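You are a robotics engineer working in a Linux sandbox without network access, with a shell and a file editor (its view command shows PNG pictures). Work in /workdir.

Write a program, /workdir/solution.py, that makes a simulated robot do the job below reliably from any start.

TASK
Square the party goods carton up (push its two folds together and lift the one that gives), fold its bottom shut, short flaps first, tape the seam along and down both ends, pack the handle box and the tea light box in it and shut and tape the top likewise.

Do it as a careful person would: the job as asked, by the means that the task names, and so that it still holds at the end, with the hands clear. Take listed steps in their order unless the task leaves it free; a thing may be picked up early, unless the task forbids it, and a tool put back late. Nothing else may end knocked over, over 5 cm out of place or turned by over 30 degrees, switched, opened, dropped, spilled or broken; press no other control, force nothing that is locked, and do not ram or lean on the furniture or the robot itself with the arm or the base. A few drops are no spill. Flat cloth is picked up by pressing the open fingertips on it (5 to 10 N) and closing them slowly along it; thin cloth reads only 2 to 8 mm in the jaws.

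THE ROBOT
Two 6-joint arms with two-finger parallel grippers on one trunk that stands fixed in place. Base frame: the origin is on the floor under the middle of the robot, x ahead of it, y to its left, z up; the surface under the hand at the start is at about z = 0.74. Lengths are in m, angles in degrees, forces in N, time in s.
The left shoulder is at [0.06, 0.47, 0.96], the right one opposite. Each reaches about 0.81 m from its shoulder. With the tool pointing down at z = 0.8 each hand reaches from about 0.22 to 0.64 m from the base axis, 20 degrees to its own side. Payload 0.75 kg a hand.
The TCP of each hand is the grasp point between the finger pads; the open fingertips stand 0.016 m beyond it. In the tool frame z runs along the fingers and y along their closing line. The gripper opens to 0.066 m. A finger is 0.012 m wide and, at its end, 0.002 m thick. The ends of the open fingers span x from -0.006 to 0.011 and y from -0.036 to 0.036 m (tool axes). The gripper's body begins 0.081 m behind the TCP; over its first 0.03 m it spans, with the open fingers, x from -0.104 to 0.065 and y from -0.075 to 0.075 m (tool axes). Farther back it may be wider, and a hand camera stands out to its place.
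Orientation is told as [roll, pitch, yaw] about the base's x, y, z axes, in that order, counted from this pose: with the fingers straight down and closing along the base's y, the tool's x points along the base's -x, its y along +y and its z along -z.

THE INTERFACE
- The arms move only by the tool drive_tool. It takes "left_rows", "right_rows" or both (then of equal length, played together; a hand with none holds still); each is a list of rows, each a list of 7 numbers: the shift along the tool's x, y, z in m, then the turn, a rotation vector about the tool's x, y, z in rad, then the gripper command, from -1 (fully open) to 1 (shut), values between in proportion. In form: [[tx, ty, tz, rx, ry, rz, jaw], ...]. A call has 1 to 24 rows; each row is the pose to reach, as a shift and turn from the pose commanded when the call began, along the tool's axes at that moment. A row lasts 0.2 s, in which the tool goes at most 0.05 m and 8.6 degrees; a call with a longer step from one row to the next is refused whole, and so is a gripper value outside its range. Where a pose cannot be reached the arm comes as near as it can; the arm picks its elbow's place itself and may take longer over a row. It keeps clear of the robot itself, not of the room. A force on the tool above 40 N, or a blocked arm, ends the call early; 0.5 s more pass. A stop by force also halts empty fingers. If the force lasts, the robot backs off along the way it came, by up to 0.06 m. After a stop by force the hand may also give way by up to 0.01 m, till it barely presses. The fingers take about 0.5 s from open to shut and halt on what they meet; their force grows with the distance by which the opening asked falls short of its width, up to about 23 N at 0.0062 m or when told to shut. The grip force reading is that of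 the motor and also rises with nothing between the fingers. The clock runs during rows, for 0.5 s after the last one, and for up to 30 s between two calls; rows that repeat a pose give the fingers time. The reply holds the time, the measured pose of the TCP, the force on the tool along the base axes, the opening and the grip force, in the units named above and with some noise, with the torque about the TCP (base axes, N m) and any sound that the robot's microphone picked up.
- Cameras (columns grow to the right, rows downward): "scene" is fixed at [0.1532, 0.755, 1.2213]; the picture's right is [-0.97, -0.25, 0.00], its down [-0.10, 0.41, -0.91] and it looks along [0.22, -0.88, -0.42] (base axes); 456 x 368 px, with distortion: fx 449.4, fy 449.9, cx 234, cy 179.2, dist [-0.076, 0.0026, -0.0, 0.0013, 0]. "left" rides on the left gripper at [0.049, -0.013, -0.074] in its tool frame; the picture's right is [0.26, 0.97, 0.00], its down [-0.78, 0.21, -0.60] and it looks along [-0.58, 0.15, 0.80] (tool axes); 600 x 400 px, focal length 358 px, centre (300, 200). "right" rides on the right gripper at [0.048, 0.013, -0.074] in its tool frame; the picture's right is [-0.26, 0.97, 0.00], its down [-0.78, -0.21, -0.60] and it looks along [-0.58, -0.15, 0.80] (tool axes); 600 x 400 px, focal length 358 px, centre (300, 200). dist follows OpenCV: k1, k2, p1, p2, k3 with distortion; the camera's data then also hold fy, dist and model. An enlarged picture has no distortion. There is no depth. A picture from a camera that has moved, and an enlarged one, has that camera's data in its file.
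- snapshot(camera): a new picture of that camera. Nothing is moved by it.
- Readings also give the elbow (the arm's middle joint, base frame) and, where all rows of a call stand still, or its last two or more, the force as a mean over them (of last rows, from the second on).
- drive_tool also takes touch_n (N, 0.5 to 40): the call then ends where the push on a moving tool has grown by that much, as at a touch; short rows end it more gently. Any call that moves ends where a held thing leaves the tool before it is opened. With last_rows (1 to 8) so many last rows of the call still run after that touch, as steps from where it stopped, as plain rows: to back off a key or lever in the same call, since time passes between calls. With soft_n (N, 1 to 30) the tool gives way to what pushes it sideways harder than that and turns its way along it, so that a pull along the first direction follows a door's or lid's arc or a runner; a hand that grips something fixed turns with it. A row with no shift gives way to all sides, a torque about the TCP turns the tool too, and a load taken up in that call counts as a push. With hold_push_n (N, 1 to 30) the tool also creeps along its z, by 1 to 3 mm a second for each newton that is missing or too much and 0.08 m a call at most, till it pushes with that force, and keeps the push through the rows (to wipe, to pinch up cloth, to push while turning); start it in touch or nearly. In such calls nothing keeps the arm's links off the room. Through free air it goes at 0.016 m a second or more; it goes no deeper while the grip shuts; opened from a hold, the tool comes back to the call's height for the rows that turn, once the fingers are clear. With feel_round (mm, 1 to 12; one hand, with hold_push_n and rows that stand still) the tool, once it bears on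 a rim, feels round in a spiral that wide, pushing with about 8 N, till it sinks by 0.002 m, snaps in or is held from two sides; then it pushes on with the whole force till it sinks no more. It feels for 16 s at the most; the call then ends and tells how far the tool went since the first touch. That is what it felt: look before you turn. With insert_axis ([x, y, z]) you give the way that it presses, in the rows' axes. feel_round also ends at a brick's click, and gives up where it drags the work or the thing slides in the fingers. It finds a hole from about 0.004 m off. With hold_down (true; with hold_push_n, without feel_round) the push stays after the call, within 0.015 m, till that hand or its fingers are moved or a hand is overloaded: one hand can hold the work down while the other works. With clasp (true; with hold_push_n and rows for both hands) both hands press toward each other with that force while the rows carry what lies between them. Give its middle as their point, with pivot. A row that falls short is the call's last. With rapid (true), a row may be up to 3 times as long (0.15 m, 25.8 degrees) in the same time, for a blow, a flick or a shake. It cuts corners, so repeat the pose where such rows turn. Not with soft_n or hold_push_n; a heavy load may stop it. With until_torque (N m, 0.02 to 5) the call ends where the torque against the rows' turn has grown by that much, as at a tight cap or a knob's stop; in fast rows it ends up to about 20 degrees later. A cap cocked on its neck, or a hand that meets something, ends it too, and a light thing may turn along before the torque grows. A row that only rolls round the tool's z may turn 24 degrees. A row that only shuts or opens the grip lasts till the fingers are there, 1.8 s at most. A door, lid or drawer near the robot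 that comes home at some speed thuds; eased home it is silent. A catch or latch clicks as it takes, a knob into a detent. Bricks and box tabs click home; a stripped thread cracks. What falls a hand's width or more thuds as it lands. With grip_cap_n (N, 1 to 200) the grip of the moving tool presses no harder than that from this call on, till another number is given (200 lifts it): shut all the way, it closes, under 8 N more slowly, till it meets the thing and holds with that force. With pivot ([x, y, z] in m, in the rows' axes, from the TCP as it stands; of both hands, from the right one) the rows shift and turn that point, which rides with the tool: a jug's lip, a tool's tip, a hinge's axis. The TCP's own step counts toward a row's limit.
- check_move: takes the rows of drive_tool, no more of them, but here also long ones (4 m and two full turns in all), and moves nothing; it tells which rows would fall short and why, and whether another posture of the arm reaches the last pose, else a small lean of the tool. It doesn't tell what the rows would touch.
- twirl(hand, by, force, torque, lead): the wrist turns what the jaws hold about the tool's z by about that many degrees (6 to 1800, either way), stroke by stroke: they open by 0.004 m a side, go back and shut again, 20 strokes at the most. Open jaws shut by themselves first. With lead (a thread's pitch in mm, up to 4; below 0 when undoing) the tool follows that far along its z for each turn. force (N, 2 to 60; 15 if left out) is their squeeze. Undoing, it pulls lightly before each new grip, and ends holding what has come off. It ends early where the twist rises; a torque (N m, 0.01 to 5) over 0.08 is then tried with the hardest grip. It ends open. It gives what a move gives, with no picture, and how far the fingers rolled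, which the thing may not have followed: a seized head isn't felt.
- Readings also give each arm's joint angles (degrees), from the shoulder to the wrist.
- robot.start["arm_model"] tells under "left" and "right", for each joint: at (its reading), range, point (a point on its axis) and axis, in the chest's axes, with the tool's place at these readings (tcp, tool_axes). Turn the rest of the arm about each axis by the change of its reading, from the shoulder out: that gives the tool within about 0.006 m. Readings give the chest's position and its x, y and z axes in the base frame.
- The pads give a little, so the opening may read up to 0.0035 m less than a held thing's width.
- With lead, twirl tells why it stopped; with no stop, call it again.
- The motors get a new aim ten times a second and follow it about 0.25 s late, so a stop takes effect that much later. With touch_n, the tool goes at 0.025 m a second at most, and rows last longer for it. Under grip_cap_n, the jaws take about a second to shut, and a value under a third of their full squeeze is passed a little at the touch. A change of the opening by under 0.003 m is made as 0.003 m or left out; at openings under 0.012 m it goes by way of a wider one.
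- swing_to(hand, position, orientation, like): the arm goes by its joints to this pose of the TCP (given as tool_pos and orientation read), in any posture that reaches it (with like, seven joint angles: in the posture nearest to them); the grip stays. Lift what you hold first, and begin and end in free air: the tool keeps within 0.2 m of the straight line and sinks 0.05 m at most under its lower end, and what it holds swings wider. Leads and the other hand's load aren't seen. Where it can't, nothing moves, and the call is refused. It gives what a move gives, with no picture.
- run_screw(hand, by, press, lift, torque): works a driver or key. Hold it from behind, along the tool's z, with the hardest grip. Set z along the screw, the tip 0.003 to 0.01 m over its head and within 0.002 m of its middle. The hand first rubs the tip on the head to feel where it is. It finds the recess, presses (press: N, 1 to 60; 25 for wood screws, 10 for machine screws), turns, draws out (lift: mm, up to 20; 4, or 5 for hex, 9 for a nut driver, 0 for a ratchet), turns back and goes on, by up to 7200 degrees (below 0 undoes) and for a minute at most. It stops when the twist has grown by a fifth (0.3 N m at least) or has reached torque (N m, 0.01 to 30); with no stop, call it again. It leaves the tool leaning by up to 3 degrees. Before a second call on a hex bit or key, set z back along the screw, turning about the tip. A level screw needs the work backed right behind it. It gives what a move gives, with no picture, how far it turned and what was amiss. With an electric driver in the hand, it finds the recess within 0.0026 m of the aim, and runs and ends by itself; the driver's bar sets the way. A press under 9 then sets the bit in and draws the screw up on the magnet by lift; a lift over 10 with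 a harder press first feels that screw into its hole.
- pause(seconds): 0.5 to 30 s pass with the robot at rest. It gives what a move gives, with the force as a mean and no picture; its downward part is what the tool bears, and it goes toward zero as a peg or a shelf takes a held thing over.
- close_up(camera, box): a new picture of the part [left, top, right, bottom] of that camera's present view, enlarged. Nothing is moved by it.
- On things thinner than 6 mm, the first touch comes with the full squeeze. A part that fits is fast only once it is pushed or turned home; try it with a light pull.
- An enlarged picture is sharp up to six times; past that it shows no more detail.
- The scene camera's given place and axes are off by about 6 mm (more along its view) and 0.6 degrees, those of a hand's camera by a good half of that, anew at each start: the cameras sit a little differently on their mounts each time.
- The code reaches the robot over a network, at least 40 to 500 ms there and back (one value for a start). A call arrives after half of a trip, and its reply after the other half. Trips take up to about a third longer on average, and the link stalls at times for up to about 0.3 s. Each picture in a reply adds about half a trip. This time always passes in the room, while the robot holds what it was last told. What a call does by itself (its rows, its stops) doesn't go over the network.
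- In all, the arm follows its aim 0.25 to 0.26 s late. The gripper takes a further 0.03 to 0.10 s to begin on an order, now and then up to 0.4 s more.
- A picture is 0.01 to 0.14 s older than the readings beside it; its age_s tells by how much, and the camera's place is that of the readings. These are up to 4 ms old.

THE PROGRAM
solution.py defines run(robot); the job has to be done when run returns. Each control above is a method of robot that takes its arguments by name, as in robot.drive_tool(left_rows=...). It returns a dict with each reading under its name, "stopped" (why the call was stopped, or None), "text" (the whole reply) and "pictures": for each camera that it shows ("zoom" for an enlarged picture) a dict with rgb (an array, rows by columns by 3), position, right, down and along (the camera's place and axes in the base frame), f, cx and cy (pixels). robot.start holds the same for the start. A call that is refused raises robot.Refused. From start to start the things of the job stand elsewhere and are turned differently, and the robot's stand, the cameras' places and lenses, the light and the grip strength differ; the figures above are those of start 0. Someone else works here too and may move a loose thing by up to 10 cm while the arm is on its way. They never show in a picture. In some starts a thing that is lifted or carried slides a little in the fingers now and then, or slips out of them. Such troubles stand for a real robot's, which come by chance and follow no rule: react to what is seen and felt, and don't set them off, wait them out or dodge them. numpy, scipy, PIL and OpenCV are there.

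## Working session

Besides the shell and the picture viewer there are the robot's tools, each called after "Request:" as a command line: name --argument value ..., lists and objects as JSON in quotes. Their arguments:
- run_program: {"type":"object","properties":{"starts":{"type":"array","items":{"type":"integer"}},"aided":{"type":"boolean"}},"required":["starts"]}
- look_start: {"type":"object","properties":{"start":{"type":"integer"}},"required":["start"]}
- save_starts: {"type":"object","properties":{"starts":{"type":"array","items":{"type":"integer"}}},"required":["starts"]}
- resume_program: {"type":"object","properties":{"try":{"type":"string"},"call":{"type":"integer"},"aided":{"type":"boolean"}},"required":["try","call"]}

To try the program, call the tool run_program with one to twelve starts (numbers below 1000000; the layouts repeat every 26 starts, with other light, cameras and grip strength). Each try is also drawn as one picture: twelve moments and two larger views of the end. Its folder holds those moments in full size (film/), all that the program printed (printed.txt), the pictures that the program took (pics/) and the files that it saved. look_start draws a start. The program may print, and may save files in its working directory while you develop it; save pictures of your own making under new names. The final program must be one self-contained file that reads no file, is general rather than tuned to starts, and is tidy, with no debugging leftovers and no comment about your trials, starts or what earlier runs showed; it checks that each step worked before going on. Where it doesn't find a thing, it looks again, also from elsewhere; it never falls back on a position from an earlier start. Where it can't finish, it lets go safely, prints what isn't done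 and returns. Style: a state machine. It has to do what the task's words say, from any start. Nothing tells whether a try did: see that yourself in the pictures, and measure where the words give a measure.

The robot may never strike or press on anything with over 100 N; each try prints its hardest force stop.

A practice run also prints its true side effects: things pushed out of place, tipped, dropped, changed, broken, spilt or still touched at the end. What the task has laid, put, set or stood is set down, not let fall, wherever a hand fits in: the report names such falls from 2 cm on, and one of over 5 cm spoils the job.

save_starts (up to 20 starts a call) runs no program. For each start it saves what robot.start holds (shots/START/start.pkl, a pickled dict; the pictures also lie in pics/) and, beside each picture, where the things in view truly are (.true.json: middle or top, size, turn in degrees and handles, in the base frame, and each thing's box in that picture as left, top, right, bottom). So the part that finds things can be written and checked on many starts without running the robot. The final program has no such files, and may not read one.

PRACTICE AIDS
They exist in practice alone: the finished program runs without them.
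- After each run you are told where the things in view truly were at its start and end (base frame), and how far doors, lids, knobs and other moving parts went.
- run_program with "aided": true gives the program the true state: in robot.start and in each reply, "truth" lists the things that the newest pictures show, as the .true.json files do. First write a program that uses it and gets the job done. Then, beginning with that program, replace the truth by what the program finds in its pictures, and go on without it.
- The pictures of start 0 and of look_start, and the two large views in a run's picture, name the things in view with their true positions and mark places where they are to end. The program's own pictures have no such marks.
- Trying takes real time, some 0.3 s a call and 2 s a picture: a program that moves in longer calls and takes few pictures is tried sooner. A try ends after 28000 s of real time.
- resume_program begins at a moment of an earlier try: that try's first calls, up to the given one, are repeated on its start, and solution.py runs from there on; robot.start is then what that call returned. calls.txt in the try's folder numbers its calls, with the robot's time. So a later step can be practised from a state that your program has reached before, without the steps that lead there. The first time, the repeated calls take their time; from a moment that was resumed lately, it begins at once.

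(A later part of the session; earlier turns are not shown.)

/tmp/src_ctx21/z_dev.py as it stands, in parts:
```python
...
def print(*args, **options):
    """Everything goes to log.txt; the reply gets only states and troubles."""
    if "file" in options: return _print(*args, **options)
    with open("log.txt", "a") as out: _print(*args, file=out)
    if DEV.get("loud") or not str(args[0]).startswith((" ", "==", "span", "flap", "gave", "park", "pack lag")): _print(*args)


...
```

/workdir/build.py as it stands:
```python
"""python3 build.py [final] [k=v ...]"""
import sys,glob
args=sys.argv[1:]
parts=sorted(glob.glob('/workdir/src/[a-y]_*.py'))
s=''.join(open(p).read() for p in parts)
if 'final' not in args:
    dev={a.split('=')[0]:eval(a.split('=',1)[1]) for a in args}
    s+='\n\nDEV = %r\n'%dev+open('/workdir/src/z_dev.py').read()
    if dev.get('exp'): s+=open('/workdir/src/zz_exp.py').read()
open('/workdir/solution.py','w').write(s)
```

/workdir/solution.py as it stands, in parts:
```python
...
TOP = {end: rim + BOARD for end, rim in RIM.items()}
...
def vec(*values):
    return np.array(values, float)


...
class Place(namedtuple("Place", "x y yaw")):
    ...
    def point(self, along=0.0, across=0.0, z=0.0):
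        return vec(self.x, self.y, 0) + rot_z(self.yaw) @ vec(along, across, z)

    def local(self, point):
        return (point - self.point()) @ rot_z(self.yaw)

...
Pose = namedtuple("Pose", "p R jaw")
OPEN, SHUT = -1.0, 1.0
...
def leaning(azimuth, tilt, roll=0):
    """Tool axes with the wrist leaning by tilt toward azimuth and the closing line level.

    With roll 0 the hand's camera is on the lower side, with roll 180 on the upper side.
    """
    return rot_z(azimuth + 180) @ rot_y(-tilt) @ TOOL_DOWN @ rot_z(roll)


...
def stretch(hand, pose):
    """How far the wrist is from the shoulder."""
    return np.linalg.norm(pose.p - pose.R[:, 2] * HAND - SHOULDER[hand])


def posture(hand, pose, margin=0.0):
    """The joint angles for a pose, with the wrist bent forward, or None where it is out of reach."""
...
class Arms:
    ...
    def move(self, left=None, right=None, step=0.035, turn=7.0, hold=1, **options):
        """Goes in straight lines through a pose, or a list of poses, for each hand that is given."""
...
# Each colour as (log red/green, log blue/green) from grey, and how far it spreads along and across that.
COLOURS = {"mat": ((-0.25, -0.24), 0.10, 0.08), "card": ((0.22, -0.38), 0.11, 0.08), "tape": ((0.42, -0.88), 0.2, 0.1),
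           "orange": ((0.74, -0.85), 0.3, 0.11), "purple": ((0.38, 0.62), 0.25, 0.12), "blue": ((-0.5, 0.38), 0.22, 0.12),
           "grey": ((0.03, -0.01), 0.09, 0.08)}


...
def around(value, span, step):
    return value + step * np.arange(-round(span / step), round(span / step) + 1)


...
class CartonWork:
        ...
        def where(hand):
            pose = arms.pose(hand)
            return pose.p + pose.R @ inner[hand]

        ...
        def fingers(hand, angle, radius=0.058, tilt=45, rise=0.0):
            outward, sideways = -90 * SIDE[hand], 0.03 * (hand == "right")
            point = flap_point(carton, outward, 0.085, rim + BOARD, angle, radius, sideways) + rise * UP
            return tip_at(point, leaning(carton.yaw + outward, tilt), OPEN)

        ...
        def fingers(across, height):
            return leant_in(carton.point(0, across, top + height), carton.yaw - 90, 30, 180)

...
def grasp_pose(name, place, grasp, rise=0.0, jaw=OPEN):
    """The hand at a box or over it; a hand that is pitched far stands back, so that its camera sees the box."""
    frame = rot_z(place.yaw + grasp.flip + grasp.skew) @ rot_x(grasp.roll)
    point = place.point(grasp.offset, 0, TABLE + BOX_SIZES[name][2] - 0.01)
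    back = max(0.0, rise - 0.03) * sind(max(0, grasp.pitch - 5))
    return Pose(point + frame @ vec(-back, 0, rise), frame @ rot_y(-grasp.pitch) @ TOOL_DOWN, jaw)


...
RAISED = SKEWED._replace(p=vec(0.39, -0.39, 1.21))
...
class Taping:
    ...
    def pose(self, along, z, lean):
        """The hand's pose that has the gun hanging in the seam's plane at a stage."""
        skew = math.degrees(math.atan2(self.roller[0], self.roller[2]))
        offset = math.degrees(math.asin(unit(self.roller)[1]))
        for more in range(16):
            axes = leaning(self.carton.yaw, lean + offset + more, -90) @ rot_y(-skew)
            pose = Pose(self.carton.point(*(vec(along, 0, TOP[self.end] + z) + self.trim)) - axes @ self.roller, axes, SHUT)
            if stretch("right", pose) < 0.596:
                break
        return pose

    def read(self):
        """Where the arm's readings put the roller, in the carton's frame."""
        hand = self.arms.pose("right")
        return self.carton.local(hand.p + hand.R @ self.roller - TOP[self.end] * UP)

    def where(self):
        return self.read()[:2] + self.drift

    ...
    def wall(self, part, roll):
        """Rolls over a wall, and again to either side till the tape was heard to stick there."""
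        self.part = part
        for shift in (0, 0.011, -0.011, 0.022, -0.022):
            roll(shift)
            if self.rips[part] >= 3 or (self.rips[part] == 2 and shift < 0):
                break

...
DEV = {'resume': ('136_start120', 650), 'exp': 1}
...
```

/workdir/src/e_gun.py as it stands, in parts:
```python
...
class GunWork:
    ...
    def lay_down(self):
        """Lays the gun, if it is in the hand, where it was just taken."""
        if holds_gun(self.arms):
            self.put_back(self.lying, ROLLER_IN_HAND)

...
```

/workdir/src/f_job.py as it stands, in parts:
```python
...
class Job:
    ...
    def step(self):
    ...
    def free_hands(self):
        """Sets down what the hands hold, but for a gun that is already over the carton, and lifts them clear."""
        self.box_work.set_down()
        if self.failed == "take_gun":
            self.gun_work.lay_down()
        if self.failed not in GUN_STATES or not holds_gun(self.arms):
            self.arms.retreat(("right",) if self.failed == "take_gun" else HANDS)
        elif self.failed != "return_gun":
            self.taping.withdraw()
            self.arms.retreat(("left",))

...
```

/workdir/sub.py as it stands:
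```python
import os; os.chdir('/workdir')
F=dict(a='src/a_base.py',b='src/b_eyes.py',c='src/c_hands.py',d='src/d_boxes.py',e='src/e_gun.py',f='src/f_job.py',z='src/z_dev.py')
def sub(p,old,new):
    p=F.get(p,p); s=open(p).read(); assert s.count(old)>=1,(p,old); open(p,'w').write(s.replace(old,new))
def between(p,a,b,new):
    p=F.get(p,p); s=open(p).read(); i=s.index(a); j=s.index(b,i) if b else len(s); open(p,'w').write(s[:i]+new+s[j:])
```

```bash
cd /workdir; python3 - <<'E'
from sub import *
sub('f','''        if self.failed == "take_gun":
            self.gun_work.lay_down()''','''        if self.failed in ("take_gun", "check_gun_home"):
            self.gun_work.lay_down()''')
E
python3 build.py "resume=('136_start105',393)" "until='break_short_flaps'" loud=1; cat src/c_hands.py
```

```text
# ---------------------------------------------------------------------------- handling the carton

BLANK_MIDDLE = sum(FOLDS.values()) / 2
ROLLING_AXIS = TABLE + 0.235
CLASPS, PRESS = (17, 15, 13), 16
OVERBEND = 135
TWIST = 40

# A way to roll: the left hand's wall, the heights of the walls' middle before and after, the clasp's
# offset from it (ahead, up), the angle, and the hands' twist and droop at the outset.
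Way = namedtuple("Way", "wall heights offset angle twist droop")
STAND_UP = Way(0, (TABLE + HALF_WIDTH, RIM_INVERTED - WALL / 2), (-0.03, 0.015), 90, 45, 0)
TURN_OVER = Way(-90, (RIM_INVERTED - WALL / 2, RIM_UPRIGHT - WALL / 2), (0, -0.024), -180, 195, 4)
CARRY_LEVEL = {end: Way(-90, (rim - WALL / 2,) * 2, (0, 0), 0, 15, 0) for end, rim in RIM.items()}

# A pair of flaps: the left hand's wall, its hinge's distance from the middle and height over the rim, how
# far toward the robot the hands pinch and tilt, their outward lean at the outset and the end, and the bend.
Flaps = namedtuple("Flaps", "wall hinge lift nearer tilt leans bend")
SHORT_FLAPS = Flaps(0, HALF_LENGTH - BOARD / 2, 0, -0.01, 15, (0, 24), 72)
LONG_FLAPS = Flaps(-90, HALF_WIDTH - BOARD / 2, BOARD, 0.03, 25, (6, 33), 60)


def flap_point(carton, outward, hinge, rim, angle, radius, sideways=0.0):
    """A point just off a flap's outer face; outward is its wall's bearing in the carton's frame."""
    wall = Place(carton.x, carton.y, carton.yaw + outward)
    return wall.point(hinge - radius * sind(angle) + 0.003 * cosd(angle), sideways,
                      rim + radius * cosd(angle) + 0.003 * sind(angle))


def leant_in(point, azimuth, tilt, roll):
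    """The open left hand with its tips at point, tilted further than asked where its reach needs that."""
    poses = [tip_at(point, leaning(azimuth, tilt + more, roll), OPEN) for more in range(20)]
    return next((pose for pose in poses if stretch("left", pose) < 0.593), poses[-1])


class CartonWork:
    """The moves that the two hands make on the carton."""

    def __init__(self, arms):
        self.arms = arms

    def drag(self, start, goal, grips):
        """Slides the flat blank under the fingertips; grips says how far along it each hand presses."""
        arms, steps = self.arms, math.ceil(max(start.distance(goal) / 0.02, abs(goal.yaw - start.yaw) / 4, 1))
        places = [start.toward(goal, share) for share in np.linspace(0, 1, steps + 1)]
        paths = {hand: self.pressing_path(hand, places, along) for hand, along in grips.items()}
        if not all(paths.values()):
            return False
        push = dict.fromkeys(paths, 0.0)

        def press(index):
            arms.move(**{hand: pushing(hand, path[index], -push[hand] * UP) for hand, path in paths.items()}, step=0.015)
            for hand in paths:
                push[hand] += np.clip(0.4 * (PRESS - arms.force(hand)[2]), -5, 5)

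        arms.swing(**{hand: shifted(path[0], 0.12 * UP) for hand, path in paths.items()})
        arms.move(**{hand: shifted(path[0], 0.015 * UP) for hand, path in paths.items()})
        for _ in range(8):
            press(0)
            if all(arms.force(hand)[2] > 0.7 * PRESS for hand in paths):
                break
        for index in range(1, steps + 1):
            press(index)
        arms.move(**{hand: shifted(path[-1], 0.03 * UP) for hand, path in paths.items()}, step=0.015)
        arms.move(**{hand: shifted(path[-1], 0.12 * UP) for hand, path in paths.items()})
        return True

    @staticmethod
    def pressing_path(hand, places, along):
        """The most upright hand that reaches a spot of the blank at all of its places, if any does."""
        across = float(np.clip(min(place.point(along)[0] for place in places) - 0.35, -0.09, 0.04))
        points = [place.point(along, across, TABLE + 0.012) for place in places]
        lean = azimuth_of(SHOULDER[hand] - np.mean(points, axis=0))
        for tilt in (5, 15, 23, 30):
            path = [tip_at(point, leaning(lean, tilt), SHUT) for point in points]
            if within_reach(hand, shifted(path[0], 0.12 * UP), *path, shifted(path[-1], 0.12 * UP)):
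                return path
        return None

    def raise_fold(self, blank, opening):
        """Pushes the two folds together and lifts the right one, till the carton lies open on its side.

        That fold gives only when its upper layer is pushed. So the right hand, leaning outward,
        stands on its outer finger, and the opening sets the height of the inner one.
        """
        arms = self.arms
        along = heading(blank.yaw)
        jaws = {"left": SHUT, "right": jaw_for(opening)}
        axes = {hand: leaning(blank.yaw + 90 - 90 * SIDE[hand], 29, -90 * SIDE[hand]) for hand in HANDS}
        inner = {"left": TIP, "right": TIP + vec(0, opening / 2, 0)}
        standing = {"left": TABLE, "right": TABLE + opening * sind(29)}

        def finger(hand, point, inward=0.0, down=0.0):
            force = -inward * SIDE[hand] * along - down * UP
            return pushing(hand, Pose(point - axes[hand] @ inner[hand], axes[hand], jaws[hand]), force)

        def beside(hand, rise, down=0.0):
            return finger(hand, blank.point(FOLDS[hand] + SIDE[hand] * 0.018, 0, standing[hand] + rise), 0, down)

        def where(hand):
            pose = arms.pose(hand)
            return pose.p + pose.R @ inner[hand]

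        arms.swing(**{hand: beside(hand, 0.13) for hand in HANDS})
        arms.both(lambda hand: beside(hand, 0.02))
        hovering = HANDS
        for rise in np.arange(0.008, -0.012, -0.003):
            if hovering:
                arms.move(**{hand: beside(hand, rise, 8) for hand in hovering}, step=0.006)
            hovering = [hand for hand in hovering if arms.force(hand)[2] < 9]
        floor, stop = where("left")[2], where("right")
        arms.move(right=finger("right", stop, 0, 12))

        def anchor():
            return blank.point(blank.local(where("left"))[0], 0, floor)

        half, down, track = (FOLDS["left"] - FOLDS["right"]) / 2, 6.5, [anchor()]
        while len(track) < 16:
            arms.move(left=finger("left", anchor(), 15, down), step=0.008)
            track.append(anchor())
            apart = self.spare(half) > 0.028
            if len(track) > 2 and np.linalg.norm(track[-1] - track[-3]) < 0.003 and not apart:
                break
            sticking = apart and np.linalg.norm(track[-1] - track[-2]) < 0.003
            down = np.clip(down + 800 * (where("left")[2] - floor - 0.002) - 1.5 * sticking, min(3, down - 3 * sticking), 10)
        self.check_clasp(half)
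        jaws["right"] = jaw_for(opening + 0.004)
        corner = where("left")
        arms.move(left=finger("left", corner, 15, 9), right=finger("right", stop, 20, 10), step=0.006, hold=2)
        arms.move(right=finger("right", where("right") + 0.025 * UP, 21), step=0.005, hold=2)
        corner, length = where("left"), np.linalg.norm(where("left") - where("right"))

        def lifting(angle, force, down=0.0):
            point = corner - (length - 0.17 + 0.17 * cosd(angle)) * along + (0.006 + 0.17 * sind(angle)) * UP
            inward, _, up = force * unit(corner - point) @ rot_z(blank.yaw)
            return finger("right", point, inward, down - up)

        arms.move(left=finger("left", corner, 11, 8), right=[lifting(20, 18), lifting(30, 14), lifting(38, 11)],
                  step=0.01)
        print("gave", length - np.linalg.norm(where("left") - where("right")))
        gave = np.linalg.norm(where("left") - where("right")) < length - 0.008
        if gave:
            arms.move(left=finger("left", corner, 9, 8), right=lifting(50, 7), step=0.01)
            axes["left"] = leaning(blank.yaw, 45, -90)
            arms.move(left=finger("left", corner, 5, 6), step=0.01)
            arms.move(right=[lifting(angle, 5) for angle in range(55, 106, 5)], step=0.015)
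            arms.move(left=finger("left", corner, 1, 2), right=lifting(105, 0, 5), step=0.01)
        else:
            arms.move(right=[lifting(25, 10), lifting(10, 10), lifting(2, 8)], step=0.01)
        arms.move(left=[finger("left", corner + out * along + up * UP)
                        for out, up in ((0.006, 0.005), (0.028, 0.03), (0.14, 0.25))], step=0.02)
        if gave:
            arms.move(right=[lifting(angle, 0) for angle in range(111, OVERBEND + 1, 4)], step=0.012, hold=2)
            arms.move(right=[lifting(angle, 0) for angle in range(OVERBEND, 110, -4)], step=0.012)
        arms.move(right=[finger("right", where("right") - distance * axes["right"][:, 2])
                         for distance in (0.01, 0.05, 0.15)], step=0.012)

    def roll(self, start, goal, way):
        """Clasps two opposite walls and turns the carton about the line between the hands.

        The hands stay nearly square to the walls, since a fingertip that leans slides off. The open left
        hand meets its wall first and gives the turn; the shut right hand bears on one point opposite.
        """
        arms = self.arms
        half = HALF_WIDTH if way.wall % 180 else HALF_LENGTH
        start_z, goal_z = way.heights
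        jaws = {"left": OPEN, "right": SHUT}

        def palm(hand, place, z, angle, outside):
            frame = rot_z(place.yaw + way.wall - 90)
            offset = vec(way.offset[0], SIDE[hand] * (half + outside), way.offset[1])
            axes = rot_x(SIDE[hand] * way.droop) @ rot_y(way.twist + angle) @ leaning(SIDE[hand] * 90, 90)
            return tip_at(place.point(z=z) + frame @ rot_y(angle) @ offset, frame @ axes, jaws[hand])

        def clasp(hand, place, z, angle):
            force = -SIDE[hand] * squeeze * heading(place.yaw + way.wall)
            return pushing(hand, palm(hand, place, z, angle, 0), force)

        def height(angle):
            return (rot_y(angle) @ vec(way.offset[0], 0, way.offset[1]))[2]

        def tips():
            return np.mean([arms.tip(hand)[2] for hand in HANDS])

        arms.swing(**{hand: palm(hand, start, start_z + 0.2, 0, 0.08) for hand in HANDS})
        arms.both(lambda hand: palm(hand, start, start_z + 0.004, 0, 0.05))
        arms.both(lambda hand: palm(hand, start, start_z + 0.004, 0, 0.01 - 0.02 * SIDE[hand]), step=0.012)
        for squeeze in CLASPS:
            with contextlib.suppress(Trouble):
                arms.both(lambda hand: clasp(hand, start, start_z + 0.004, 0), step=0.01, hold=2)
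                break
        else:
            raise Trouble("the hands are stopped short of their clasp")
        self.check_clasp(half)
        sag = tips() - start_z - height(0)
        arms.both(lambda hand: [clasp(hand, start.toward(goal, share), start_z + 0.025, 0)
                                for share in np.linspace(0, 1, 6)], step=0.02, turn=5.1, hold=0)
        arms.both(lambda hand: [clasp(hand, goal, ROLLING_AXIS - height(angle), angle)
                                for angle in np.linspace(0, way.angle, abs(way.angle) // 10 + 1) if way.angle]
                  + [clasp(hand, goal, goal_z + 0.02, way.angle)], step=0.02, turn=5.1)
        self.check_clasp(half)
        drop = tips() - (goal_z + height(way.angle) + sag) + 0.004
        arms.both(lambda hand: shifted(arms.command[hand], -drop * UP), step=0.008)
        arms.both(lambda hand: palm(hand, goal, goal_z + 0.005, way.angle, 0.03), step=0.01)
        arms.both(lambda hand: palm(hand, goal, goal_z + 0.2, way.angle, 0.09))

    def spare(self, half):
        """By how much the hands' tips are farther apart than twice half."""
        return np.linalg.norm(self.arms.tip("left") - self.arms.tip("right")) - 2 * half

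    def check_clasp(self, half):
        print("span", round(self.spare(half), 4))
        if not -0.028 < self.spare(half) < 0.045:
            raise Trouble("the carton is not between the hands")

    def steer(self, start, goal, rim):
        """Slides and turns the carton, holding it by the long flap that stands nearer to the right hand."""
        arms = self.arms

        def hand(place, rise, jaw):
            point = place.point(0, HALF_WIDTH - BOARD / 2, rim + FLAP - 0.03 + rise)
            return tip_at(point, leaning(place.yaw + 180, 12), jaw)

        arms.swing(right=hand(start, 0.07, OPEN))
        trim = arms.settle(right=hand(start, 0.07, OPEN))["right"]
        arms.move(right=shifted(hand(start, 0, OPEN), trim), step=0.015)
        arms.grip("right", SHUT, hold=4, grip_cap_n=200)
        self.check_pinch("right")
        steps = math.ceil(max(abs(goal.yaw - start.yaw) / 5, 1))
        arms.move(right=[shifted(hand(start.toward(goal, share), 0.004, SHUT), trim)
                         for share in np.linspace(0, 1, steps + 1)], step=0.015)
        arms.settle(axes=(1, 1, 0), tolerance=0.003, right=hand(goal, 0, SHUT))
        arms.grip("right", OPEN)
        arms.move(right=shifted(arms.command["right"], 0.08 * UP), step=0.025)

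    def break_creases(self, flaps, carton, goal, rim, fresh):
        """Pinches two opposite flaps, which draws the limp carton square, takes it to goal and bends the flaps in.

        A fresh crease resists and then gives at once, so each flap stays caged between its hand's fingers.
        A flap that has given before leans in and is not pinched, only pushed.
        """
        arms = self.arms

        def cage(hand, place, angle, rise=0.0, jaw=None):
            wall = Place(place.x, place.y, place.yaw + flaps.wall + 90 - 90 * SIDE[hand])
            lean = np.interp(angle, (0, flaps.bend), flaps.leans)
            opening = 0.027 * sind(angle + lean) + 0.004 if angle else 0
            point = wall.point(flaps.hinge - 0.058 * sind(angle) - opening / 2 * cosd(lean), flaps.nearer * SIDE[hand],
                               rim + flaps.lift + 0.058 * cosd(angle) + opening / 2 * sind(lean) + rise)
            axes = rot_z(wall.yaw) @ rot_y(lean + 150 * rise) @ leaning(90 * SIDE[hand], flaps.tilt)
            return tip_at(point, axes, jaw_for(opening) if jaw is None else jaw)

        over = {hand: cage(hand, carton, 0, 0.06, OPEN) for hand in HANDS}
        arms.swing(**over)
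        trims = arms.settle(**over)
        arms.both(lambda hand: shifted(cage(hand, carton, 0, 0, OPEN), trims[hand]), step=0.02)
        arms.both(lambda hand: shifted(cage(hand, carton, 0), trims[hand]), hold=4, grip_cap_n=200)
        for hand in HANDS * fresh:
            self.check_pinch(hand)
        arms.both(lambda hand: [shifted(cage(hand, carton.toward(goal, share), 0, 0.002), trims[hand])
                                for share in np.linspace(0, 1, 5)], step=0.012, turn=4)
        for angle in np.linspace(0, flaps.bend, 10)[1:]:
            arms.both(lambda hand: shifted(cage(hand, goal, angle), trims[hand]), step=0.005, hold=0)
        held_back = max(np.linalg.norm((arms.pose(hand).p - arms.command[hand].p)[:2]) for hand in HANDS)
        print("flap held back", round(held_back, 3))
        arms.both(lambda hand: shifted(cage(hand, goal, 40, 0.06, jaw_for(0.04)), trims[hand]), step=0.02)
        return held_back < 0.028

    def check_pinch(self, hand):
        print("flap", self.arms.width(hand))
        if not 0.0005 < self.arms.width(hand) < 0.008:
            raise Trouble("the flap is not between the fingers")

    def crease_short_flaps(self, carton, rim):
        """Presses both short flaps in against their walls, so that they stay below the rim when let go.

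        The hands are twisted, which lets their bodies sink in between the long flaps. Where the
        carton is out of square, the flaps' corners catch on the rim, and a sway frees them.
        """
        arms = self.arms

        def finger(hand, angle, radius, tilt, sway=0.0):
            outward = 90 - 90 * SIDE[hand]
            point = flap_point(carton, outward, 0.12, rim, angle, radius, sway)
            return tip_at(point, leaning(carton.yaw + outward, tilt, 180 + TWIST * SIDE[hand]), SHUT)

        def pressing(hand, tilt):
            while stretch(hand, finger(hand, 152 - tilt, 0.05, tilt)) > 0.59:
                tilt += 2
            return pushing(hand, finger(hand, 152 - tilt, 0.05, tilt), 9 * SIDE[hand] * heading(carton.yaw) - 3 * UP)

        arms.swing(**{hand: shifted(finger(hand, 5, 0.06, 25), 0.09 * UP) for hand in HANDS})
        arms.both(lambda hand: finger(hand, 5, 0.065, 25))
        arms.both(lambda hand: [finger(hand, 58, 0.055, 25), finger(hand, 80, 0.048, 22)], step=0.015, hold=0)
        for sway in (0, -0.008, -0.016, 0.008, 0.016, -0.012, -0.024, 0):
            arms.both(lambda hand: pushing(hand, finger(hand, 108, 0.045, 18, sway), -8 * UP), step=0.008, hold=2)
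            if max(arms.tip(hand)[2] for hand in HANDS) < rim - 0.006:
                break
        else:
            raise Trouble("the short flaps do not pass the rim")
        arms.both(lambda hand: [finger(hand, 125, 0.045, 10), finger(hand, 140, 0.045, 8)], step=0.015, hold=0)
        for lean in (0, 13, -13, 0):
            arms.both(lambda hand: pressing(hand, lean * SIDE[hand] if lean else 5), step=0.012, turn=4, hold=3)
        arms.both(lambda hand: [finger(hand, angle, 0.045, 6) for angle in (135, 110, 85)]
                  + [shifted(finger(hand, 85, 0.04, 5), 0.04 * UP), shifted(finger(hand, 85, 0.03, 25), 0.12 * UP)],
                  step=0.02)

    def shut_long_flaps(self, carton, rim):
        """Folds both long flaps down and leaves the left hand astride the seam, holding them."""
        arms = self.arms

        def fingers(hand, angle, radius=0.058, tilt=45, rise=0.0):
            outward, sideways = -90 * SIDE[hand], 0.03 * (hand == "right")
            point = flap_point(carton, outward, 0.085, rim + BOARD, angle, radius, sideways) + rise * UP
            return tip_at(point, leaning(carton.yaw + outward, tilt), OPEN)

        arms.swing(**{hand: fingers(hand, -10, 0.07, 55, 0.05) for hand in HANDS})
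        arms.both(lambda hand: fingers(hand, -5, 0.066, 55))
        arms.both(lambda hand: [fingers(hand, 30, 0.064, 50), fingers(hand, 50, 0.062)]
                  + [fingers(hand, angle) for angle in (62, 74, 85)] + [pushing(hand, fingers(hand, 90), -14 * UP)],
                  step=0.012)
        arms.move(left=[fingers("left", angle) for angle in (75, 55, 35)] + [fingers("left", 20, tilt=52, rise=0.04)],
                  step=0.02)
        self.hold_seam(carton, rim + BOARD)
        arms.move(right=[fingers("right", 90, rise=0.02), fingers("right", 30, 0.08, rise=0.02),
                         fingers("right", -45, 0.09, rise=0.06)], step=0.02)

    def hold_seam(self, carton, top):
        """Brings the left hand down astride the near end of the seam, taking the left flap along."""
        arms = self.arms

        def astride(across, height):
            return leant_in(carton.point(0.078, across, top + height), carton.yaw - 22, 30, 0)

        arms.swing(left=astride(-0.05, 0.10))
        arms.move(left=astride(-0.04, 0.06))
        trim = arms.settle(axes=(1, 1, 0), left=astride(-0.04, 0.06))["left"]
        arms.move(left=[shifted(astride(*stage), trim) for stage in ((-0.02, 0.04), (-0.008, 0.025), (0, 0.008))],
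                  step=0.012)
        self.bear_down(shifted(astride(0, 0), trim))

    def bear_down(self, pose):
        """Presses the left hand on the carton's top, whose height is felt since the readings may be off."""
        for rise in (0.014, 0.007, 0):
            self.arms.move(left=pushing("left", shifted(pose, rise * UP), -18 * UP), step=0.01)
            if self.arms.force("left")[2] > 20:
                break

    def lift_left(self):
        """Takes the left hand off the carton's top and to the side."""
        lifted = drawn_in("left", shifted(self.arms.pose("left", OPEN), 0.025 * UP))
        self.arms.move(left=[lifted, shifted(lifted, vec(0.02, 0.2, 0.04))], step=0.025)

    def watch_from_left(self, carton, top):
        """Turns the left hand's camera on the carton's top from the side, clear of the gun's way."""
        sight, camera = unit(vec(-0.34, 0.12, 0.93)), vec(0.049, -0.013, -0.074)
        axes = leaning(86, 60, 180)
        self.arms.swing(left=Pose(carton.point(-0.015, 0, top) - axes @ (0.37 * sight + camera), axes, OPEN))

    def steady(self, carton, top):
        """Presses on the left flap from the side, clear of the seam, so that the carton does not slide."""
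        arms = self.arms

        def fingers(across, height):
            return leant_in(carton.point(0, across, top + height), carton.yaw - 90, 30, 180)

        arms.swing(left=fingers(-0.2, 0.06))
        arms.move(left=fingers(-0.06, 0.026), step=0.025)
        trim = arms.settle(axes=(1, 1, 0), tolerance=0.003, left=fingers(-0.06, 0.026))["left"]
        self.bear_down(shifted(fingers(-0.066, 0), trim))
```

Request:
resume_program --try "136_start105" --call 393 --aided true

```text
start 105: the program ran to its end; ended at 794 s after 41 calls; force stops 0; side effects: none; picture: runs/143_start105/film.png
truly, at the start (base frame, m): party goods carton middle [0.396, -0.169, 0.742], turned -83.0 degrees; handle box middle [0.391, 0.161, 0.759], turned -55.0 degrees; party goods carton inside top [0.342, -0.176, 0.828], turned -83.0 degrees; tea light box middle [0.528, 0.097, 0.758], turned 88.0 degrees; party goods carton left wall middle [0.392, -0.134, 0.749], turned to 2.0 degrees (shut 90.0, open 0.0); party goods carton left bottom flap middle [0.293, -0.147, 0.749], turned to 0.0 degrees (shut 90.0, open 0.0); party goods carton front bottom flap middle [0.293, -0.182, 0.742], turned to 0.0 degrees (shut 90.0, open 0.0); party goods carton back wall middle [0.418, -0.338, 0.752], turned to 178.0 degrees (shut 90.0, open 0.0); party goods carton back bottom flap middle [0.315, -0.351, 0.752], turned to 0.0 degrees (shut 90.0, open 0.0); party goods carton left top flap middle [0.491, -0.121, 0.749], turned to 0.0 degrees (shut 90.0, open 0.0); party goods carton front top flap middle [0.499, -0.156, 0.742], turned to 0.0 degrees (shut 90.0, open 0.0); party goods carton back top flap middle [0.521, -0.324, 0.752], turned to 0.0 degrees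 (shut 90.0, open 0.0)
truly, at the end (base frame, m): party goods carton middle [0.273, -0.051, 0.802], turned 88.0 degrees; handle box middle [0.406, -0.079, 0.766], turned -99.0 degrees; party goods carton inside top [0.36, -0.054, 0.748], turned 88.0 degrees; tea light box middle [0.32, -0.077, 0.765], turned 91.0 degrees; party goods carton back top flap middle [0.446, -0.052, 0.906], turned to 0.9 degrees (shut 90.0, open 0.0); party goods carton right top flap middle [0.365, 0.07, 0.902], turned to -0.0 degrees (shut 90.0, open 0.0); party goods carton front top flap middle [0.272, -0.051, 0.906], turned to -1.4 degrees (shut 90.0, open 0.0); party goods carton left top flap middle [0.355, -0.173, 0.902], turned to 0.0 degrees (shut 90.0, open 0.0); party goods carton back wall middle [0.447, -0.052, 0.802], turned to 92.2 degrees (shut 90.0, open 0.0); party goods carton right wall middle [0.365, 0.07, 0.802], turned to 87.8 degrees (shut 90.0, open 0.0); party goods carton left wall middle [0.355, -0.173, 0.802], turned to 87.8 degrees (shut 90.0, open 0.0); party goods carton back bottom flap middle [0.403, -0.05, 0.742], turned to 90.0 degrees (shut 90.0, open 0.0); party goods carton right bottom flap middle [0.365, 0.027, 0.745], turned to 89.7 degrees (shut 90.0, open 0.0); party goods carton front bottom flap middle [0.316, -0.053, 0.742], turned to 90.0 degrees (shut 90.0, open 0.0); party goods carton left bottom flap middle [0.355, -0.13, 0.745], turned to 89.7 degrees (shut 90.0, open 0.0)
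truly, parts that move: party goods carton left wall turns from 90 (shut) to 0 (open) degrees: 2 at the start, 2 to 133.2 on the way, 87.8 at the end; party goods carton left bottom flap turns from 90 (shut) to 0 (open) degrees: 0 at the start, 0 to 162.6 on the way, 89.7 at the end; party goods carton front bottom flap turns from 90 (shut) to 0 (open) degrees: 0 at the start, -3.9 to 90.4 on the way, 90 at the end; party goods carton back wall turns from 90 (shut) to 0 (open) degrees: 178 at the start, 46.8 to 178 on the way, 92.2 at the end; party goods carton back bottom flap turns from 90 (shut) to 0 (open) degrees: 0 at the start, -3.2 to 90.3 on the way, 90 at the end; party goods carton left top flap turns from 90 (shut) to 0 (open) degrees: 0 at the start, 0 to 0 on the way, 0 at the end; party goods carton front top flap turns from 90 (shut) to 0 (open) degrees: 0 at the start, -1.8 to 5.2 on the way, -1.4 at the end; party goods carton back top flap turns from 90 (shut) to 0 (open) degrees: 0 at the start, -3.7 to 7.4 on the way, 0.9 at the end
== [394] top pack t=719
   [399] standing (363 -46 90.0) skew 3 short [3. 3.] long [-4.  3.] | lw=88 sup 0.88
   [402] boxes t(536 196 -1.8)err(-3 -5 0.2) sup 0.92
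   [409] box_below t(539 211 -0.5)err(0 10 1.5) sup 0.96 0.96
   [413] box_below t(535 218 -0.1)err(-4 17 1.9) sup 0.97 0.96
   [416] box_below t(541 213 -0.2)err(2 12 1.8) sup 0.97 0.97
pack tea light box 0.008171351648141978 [-2.4 -0.8 13.6]
== [431] top check_packed t=786
      colour area 0.72
   [434] packed True sup 
== [434] top break_short_flaps t=793
END top break_short_flaps ['fold the top shut', 'tape the top']
```

```bash
cd /workdir; cat > src/zz_exp.py <<'E'


def experiment(job):
    plain = job.box_work.pack
    job.box_work.pack = lambda c, lean: plain(c._replace(y=c.y - 0.008, x=c.x + 0.004), lean)
    for _ in range(3):
        print(job.state); job.step()
        if job.state == "break_short_flaps": break
E
python3 build.py "resume=('136_start105',393)" exp=1 loud=1
```

```text
(no output)
```

Request:
resume_program --try "136_start105" --call 393 --aided true

```text
start 105: the program ran to its end; ended at 793 s after 39 calls; force stops 0; side effects: none; picture: runs/144_start105/film.png
truly, at the start (base frame, m): party goods carton middle [0.396, -0.169, 0.742], turned -83.0 degrees; handle box middle [0.391, 0.161, 0.759], turned -55.0 degrees; party goods carton inside top [0.342, -0.176, 0.828], turned -83.0 degrees; tea light box middle [0.528, 0.097, 0.758], turned 88.0 degrees; party goods carton left wall middle [0.392, -0.134, 0.749], turned to 2.0 degrees (shut 90.0, open 0.0); party goods carton left bottom flap middle [0.293, -0.147, 0.749], turned to 0.0 degrees (shut 90.0, open 0.0); party goods carton front bottom flap middle [0.293, -0.182, 0.742], turned to 0.0 degrees (shut 90.0, open 0.0); party goods carton back wall middle [0.418, -0.338, 0.752], turned to 178.0 degrees (shut 90.0, open 0.0); party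 goods carton back bottom flap middle [0.315, -0.351, 0.752], turned to 0.0 degrees (shut 90.0, open 0.0); party goods carton left top flap middle [0.491, -0.121, 0.749], turned to 0.0 degrees (shut 90.0, open 0.0); party goods carton front top flap middle [0.499, -0.156, 0.742], turned to 0.0 degrees (shut 90.0, open 0.0); party goods carton back top flap middle [0.521, -0.324, 0.752], turned to 0.0 degrees (shut 90.0, open 0.0)
truly, at the end (base frame, m): party goods carton middle [0.271, -0.05, 0.802], turned 89.0 degrees; handle box middle [0.404, -0.077, 0.766], turned -95.0 degrees; party goods carton inside top [0.358, -0.052, 0.748], turned 89.0 degrees; tea light box middle [0.324, -0.067, 0.765], turned 92.0 degrees; party goods carton back top flap middle [0.444, -0.047, 0.906], turned to 0.9 degrees (shut 90.0, open 0.0); party goods carton right top flap middle [0.36, 0.073, 0.902], turned to -0.0 degrees (shut 90.0, open 0.0); party goods carton front top flap middle [0.27, -0.05, 0.906], turned to -1.3 degrees (shut 90.0, open 0.0); party goods carton left top flap middle [0.355, -0.17, 0.902], turned to 0.0 degrees (shut 90.0, open 0.0); party goods carton back wall middle [0.445, -0.047, 0.802], turned to 92.2 degrees (shut 90.0, open 0.0); party goods carton right wall middle [0.361, 0.073, 0.802], turned to 87.8 degrees (shut 90.0, open 0.0); party goods carton left wall middle [0.355, -0.17, 0.802], turned to 87.8 degrees (shut 90.0, open 0.0); party goods carton back bottom flap middle [0.401, -0.046, 0.742], turned to 90.0 degrees (shut 90.0, open 0.0); party goods carton right bottom flap middle [0.361, 0.03, 0.745], turned to 89.7 degrees (shut 90.0, open 0.0); party goods carton front bottom flap middle [0.314, -0.051, 0.742], turned to 90.0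 degrees (shut 90.0, open 0.0); party goods carton left bottom flap middle [0.354, -0.127, 0.745], turned to 89.7 degrees (shut 90.0, open 0.0)
truly, parts that move: party goods carton left wall turns from 90 (shut) to 0 (open) degrees: 2 at the start, 2 to 87.8 on the way, 87.8 at the end; party goods carton left bottom flap turns from 90 (shut) to 0 (open) degrees: 0 at the start, 0 to 89.8 on the way, 89.7 at the end; party goods carton front bottom flap turns from 90 (shut) to 0 (open) degrees: 0 at the start, 0 to 90 on the way, 90 at the end; party goods carton back wall turns from 90 (shut) to 0 (open) degrees: 178 at the start, 92.2 to 178 on the way, 92.2 at the end; party goods carton back bottom flap turns from 90 (shut) to 0 (open) degrees: 0 at the start, 0 to 90.1 on the way, 90 at the end; party goods carton left top flap turns from 90 (shut) to 0 (open) degrees: 0 at the start, 0 to 0 on the way, 0 at the end; party goods carton front top flap turns from 90 (shut) to 0 (open) degrees: 0 at the start, -1.7 to 0 on the way, -1.3 at the end; party goods carton back top flap turns from 90 (shut) to 0 (open) degrees: 0 at the start, 0 to 0.9 on the way, 0.9 at the end
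pack
   [399] standing (365 -46 90.0) skew 3 short [4. 3.] long [-3.  3.] | lw=88 sup 0.88
   [402] boxes t(538 194 -1.9)err(-1 -7 0.1) sup 0.81
   [407] box_below t(539 209 -0.6)err(-0 8 1.4) sup 0.95 0.96
   [413] box_below t(541 213 -0.2)err(2 12 1.8) sup 0.97 0.97
pack tea light box 0.015271351648141973 [ 0.2  2.6 17.9]
pack tea light box 0.006971351648141999 [-9.4 13.5  6.1]
check_packed
      colour area 0.73
   [432] packed True sup
```

```bash
cd /workdir; python3 - <<'E'
import re,glob
for p in sorted(glob.glob('src/[a-y]_*.py')):
    L=open(p).read().split('\n'); out=[]
    for l in L:
        if re.match(r'\s+print\("( +\w|span|flap|park|pack|gave|rips)',l) and not l.endswith('# DEV'): l+='  # DEV'
        out.append(l)
    open(p,'w').write('\n'.join(out))
s=open('build.py').read()
s=s.replace("if 'final' not in args:","if 'final' in args:\n    s=''.join(l for l in s.splitlines(True) if not l.rstrip().endswith('# DEV'))\nelse:")
open('build.py','w').write(s)
E
python3 build.py final; grep -n "print(" solution.py; awk 'length>120 {print FILENAME":"FNR": "$0}' src/[a-y]_*.py | grep -v "# DEV"; wc -l solution.py
```

```text
1857:        print("Not done: " + "; ".join(missing) if missing else "The carton is packed, shut and taped.")
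1868:            print(f"{state}: {trouble}")
src/b_eyes.py:7:            "orange": ((0.74, -0.85), 0.3, 0.11), "purple": ((0.38, 0.62), 0.25, 0.12), "blue": ((-0.5, 0.38), 0.22, 0.12),
src/b_eyes.py:70:         return np.where(local[..., 2:] > 0.02, local[..., :2] / np.maximum(local[..., 2:], 0.02), 9) * self.focal + self.centre
src/b_eyes.py:294:             weights = used * np.clip(1 - (offsets / (0.8 * reach)) ** 2, 0, 1) ** 2 * 12 / reach / (10 + used.sum() / 15)
src/b_eyes.py:432:         start = search(model, views, around(prior.x, 0.04, 0.005), around(prior.y, 0.04, 0.005), around(prior.yaw, 12, 6))
src/b_eyes.py:461:         """The standing carton, which is at one of the stages, with how far it is out of square and its flaps' angles."""
src/b_eyes.py:517:         values = self.locate("roller", model, [view], [vec(*hand.p[:2], *start[2:])], (0.004, 0.004, 1e-4, 10, 0.015, 3),
src/c_hands.py:54:             arms.move(**{hand: pushing(hand, path[index], -push[hand] * UP) for hand, path in paths.items()}, step=0.015)
src/c_hands.py:127:             down = np.clip(down + 800 * (where("left")[2] - floor - 0.002) - 1.5 * sticking, min(3, down - 3 * sticking), 10)
src/d_boxes.py:55:         if posture("left", grasp_pose(name, near, grasp)) is not None and stretch("left", grasp_pose(name, near, grasp)) < 0.602:
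src/e_gun.py:40:         """The hand at the handle while the gun is tipped up by angle about its nose, and turned if the wrist needs it."""
src/e_gun.py:70:         arms.move(right=[shifted(self.on_arc(gun, angle, 0.006), trim) for angle in range(5, 51, 5)], step=0.015, hold=0)
src/e_gun.py:76:         """Sets the gun's nose on the table and lowers the handle; roller tells how far the gun hangs out of the hand."""
src/e_gun.py:110:         """Turns the hanging gun between two yaws, keeping it plumb, since a load that shifts between the fingers throws it."""
src/e_gun.py:147:             pose = Pose(self.carton.point(*(vec(along, 0, TOP[self.end] + z) + self.trim)) - axes @ self.roller, axes, SHUT)
src/e_gun.py:301:         """Presses the tape on low down, gently so that the carton stays, and rolls up till the roller leaves the wall."""
src/e_gun.py:328:         self.arms.move(right=[pose for pose in path if posture("right", pose) is not None] + [RAISED], step=0.015, turn=5)
2196 solution.py
```

```bash
cd /workdir; python3 - <<'E'
from sub import *
sub('b','''COLOURS = {"mat": ((-0.25, -0.24), 0.10, 0.08), "card": ((0.22, -0.38), 0.11, 0.08), "tape": ((0.42, -0.88), 0.2, 0.1),
           "orange": ((0.74, -0.85), 0.3, 0.11), "purple": ((0.38, 0.62), 0.25, 0.12), "blue": ((-0.5, 0.38), 0.22, 0.12),
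           "grey": ((0.03, -0.01), 0.09, 0.08)}''','''COLOURS = {"mat": ((-0.25, -0.24), 0.10, 0.08), "card": ((0.22, -0.38), 0.11, 0.08),
           "tape": ((0.42, -0.88), 0.2, 0.1), "orange": ((0.74, -0.85), 0.3, 0.11),
           "purple": ((0.38, 0.62), 0.25, 0.12), "blue": ((-0.5, 0.38), 0.22, 0.12),
           "grey": ((0.03, -0.01), 0.09, 0.08)}''')
sub('b','''        return np.where(local[..., 2:] > 0.02, local[..., :2] / np.maximum(local[..., 2:], 0.02), 9) * self.focal + self.centre''','''        depth = local[..., 2:]
        return np.where(depth > 0.02, local[..., :2] / np.maximum(depth, 0.02), 9) * self.focal + self.centre''')
sub('b','''            weights = used * np.clip(1 - (offsets / (0.8 * reach)) ** 2, 0, 1) ** 2 * 12 / reach / (10 + used.sum() / 15)''','''            trust = np.clip(1 - (offsets / (0.8 * reach)) ** 2, 0, 1) ** 2
            weights = used * trust * 12 / reach / (10 + used.sum() / 15)''')
sub('b','''around(prior.y, 0.04, 0.005), around(prior.yaw, 12, 6))''','''around(prior.y, 0.04, 0.005),
                       around(prior.yaw, 12, 6))''')
sub('b','The standing carton, which is at one of the stages, with how far it is out of square and its flaps\' angles.','The standing carton, at one of the stages, with how far it is out of square and its flaps\' angles.')
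sub('b','''[vec(*hand.p[:2], *start[2:])], (0.004, 0.004, 1e-4, 10, 0.015, 3),
                             reaches=''','''[vec(*hand.p[:2], *start[2:])],
                             (0.004, 0.004, 1e-4, 10, 0.015, 3), reaches=''')
sub('c','''for hand, path in paths.items()}, step=0.015)
            for hand in paths:''','''for hand, path in paths.items()},
                      step=0.015)
            for hand in paths:''')
sub('c','''            down = np.clip(down + 800 * (where("left")[2] - floor - 0.002) - 1.5 * sticking, min(3, down - 3 * sticking), 10)''','''            riding = where("left")[2] - floor - 0.002
            down = np.clip(down + 800 * riding - 1.5 * sticking, min(3, down - 3 * sticking), 10)''')
sub('d','''        if posture("left", grasp_pose(name, near, grasp)) is not None and stretch("left", grasp_pose(name, near, grasp)) < 0.602:''','''        pose = grasp_pose(name, near, grasp)
        if posture("left", pose) is not None and stretch("left", pose) < 0.602:''')
sub('e','The hand at the handle while the gun is tipped up by angle about its nose, and turned if the wrist needs it.','The hand at the handle of the gun, tipped up by angle about its nose and turned if the wrist needs it.')
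sub('e','''for angle in range(5, 51, 5)], step=0.015, hold=0)''','''for angle in range(5, 51, 5)],
                  step=0.015, hold=0)''')
sub('e',"Sets the gun's nose on the table and lowers the handle; roller tells how far the gun hangs out of the hand.","Sets the gun's nose on the table and lowers the handle; roller tells how far it hangs out of the hand.")
sub('e',"Turns the hanging gun between two yaws, keeping it plumb, since a load that shifts between the fingers throws it.","Turns the gun between two yaws while it hangs plumb, so that its weight stays steady in the fingers.")
sub('e','''            pose = Pose(self.carton.point(*(vec(along, 0, TOP[self.end] + z) + self.trim)) - axes @ self.roller, axes, SHUT)''','''            pose = Pose(aim - axes @ self.roller, axes, SHUT)''')
sub('e','''        for more in range(16):
            axes = leaning(self.carton.yaw''','''        aim = self.carton.point(*(vec(along, 0, TOP[self.end] + z) + self.trim))
        for more in range(16):
            axes = leaning(self.carton.yaw''')
sub('e',"Presses the tape on low down, gently so that the carton stays, and rolls up till the roller leaves the wall.","Presses the tape on low down, gently so that the carton stays, and rolls up and off the wall.")
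sub('e','''        self.arms.move(right=[pose for pose in path if posture("right", pose) is not None] + [RAISED], step=0.015, turn=5)''','''        path = [pose for pose in path if posture("right", pose) is not None]
        self.arms.move(right=path + [RAISED], step=0.015, turn=5)''')
E
awk 'length>120 {print FILENAME":"FNR": "$0}' src/[a-y]_*.py | grep -v "# DEV"; python3 build.py final && python3 -c "
import ast,builtins
s=open('solution.py').read(); t=ast.parse(s); exec(compile(s,'solution.py','exec'),g:={})
names={n.id for n in ast.walk(t) if isinstance(n,ast.Name) and isinstance(n.ctx,ast.Load)}
bound={n.id for n in ast.walk(t) if isinstance(n,ast.Name) and isinstance(n.ctx,ast.Store)}|{a.arg for a in ast.walk(t) if isinstance(a,ast.arg)}|{f.name for f in ast.walk(t) if isinstance(f,(ast.FunctionDef,ast.ClassDef,ast.ExceptHandler))}|set(g)|set(dir(builtins))
print('undefined',names-bound)
attrs={n.attr for n in ast.walk(t) if isinstance(n,ast.Attribute)}|{n.value for n in ast.walk(t) if isinstance(n,ast.Constant) and isinstance(n.value,str)}
print('unused',[f.name for f in ast.walk(t) if isinstance(f,ast.FunctionDef) and f.name not in names|attrs],[k for k in g if k not in names and not k.startswith('__')])
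"; python3 build.py troubles=12
```

```text
undefined set()
unused ['__init__', '__init__', '__init__', '__init__', '__init__', '__init__', '__init__', '__init__'] ['run']
```

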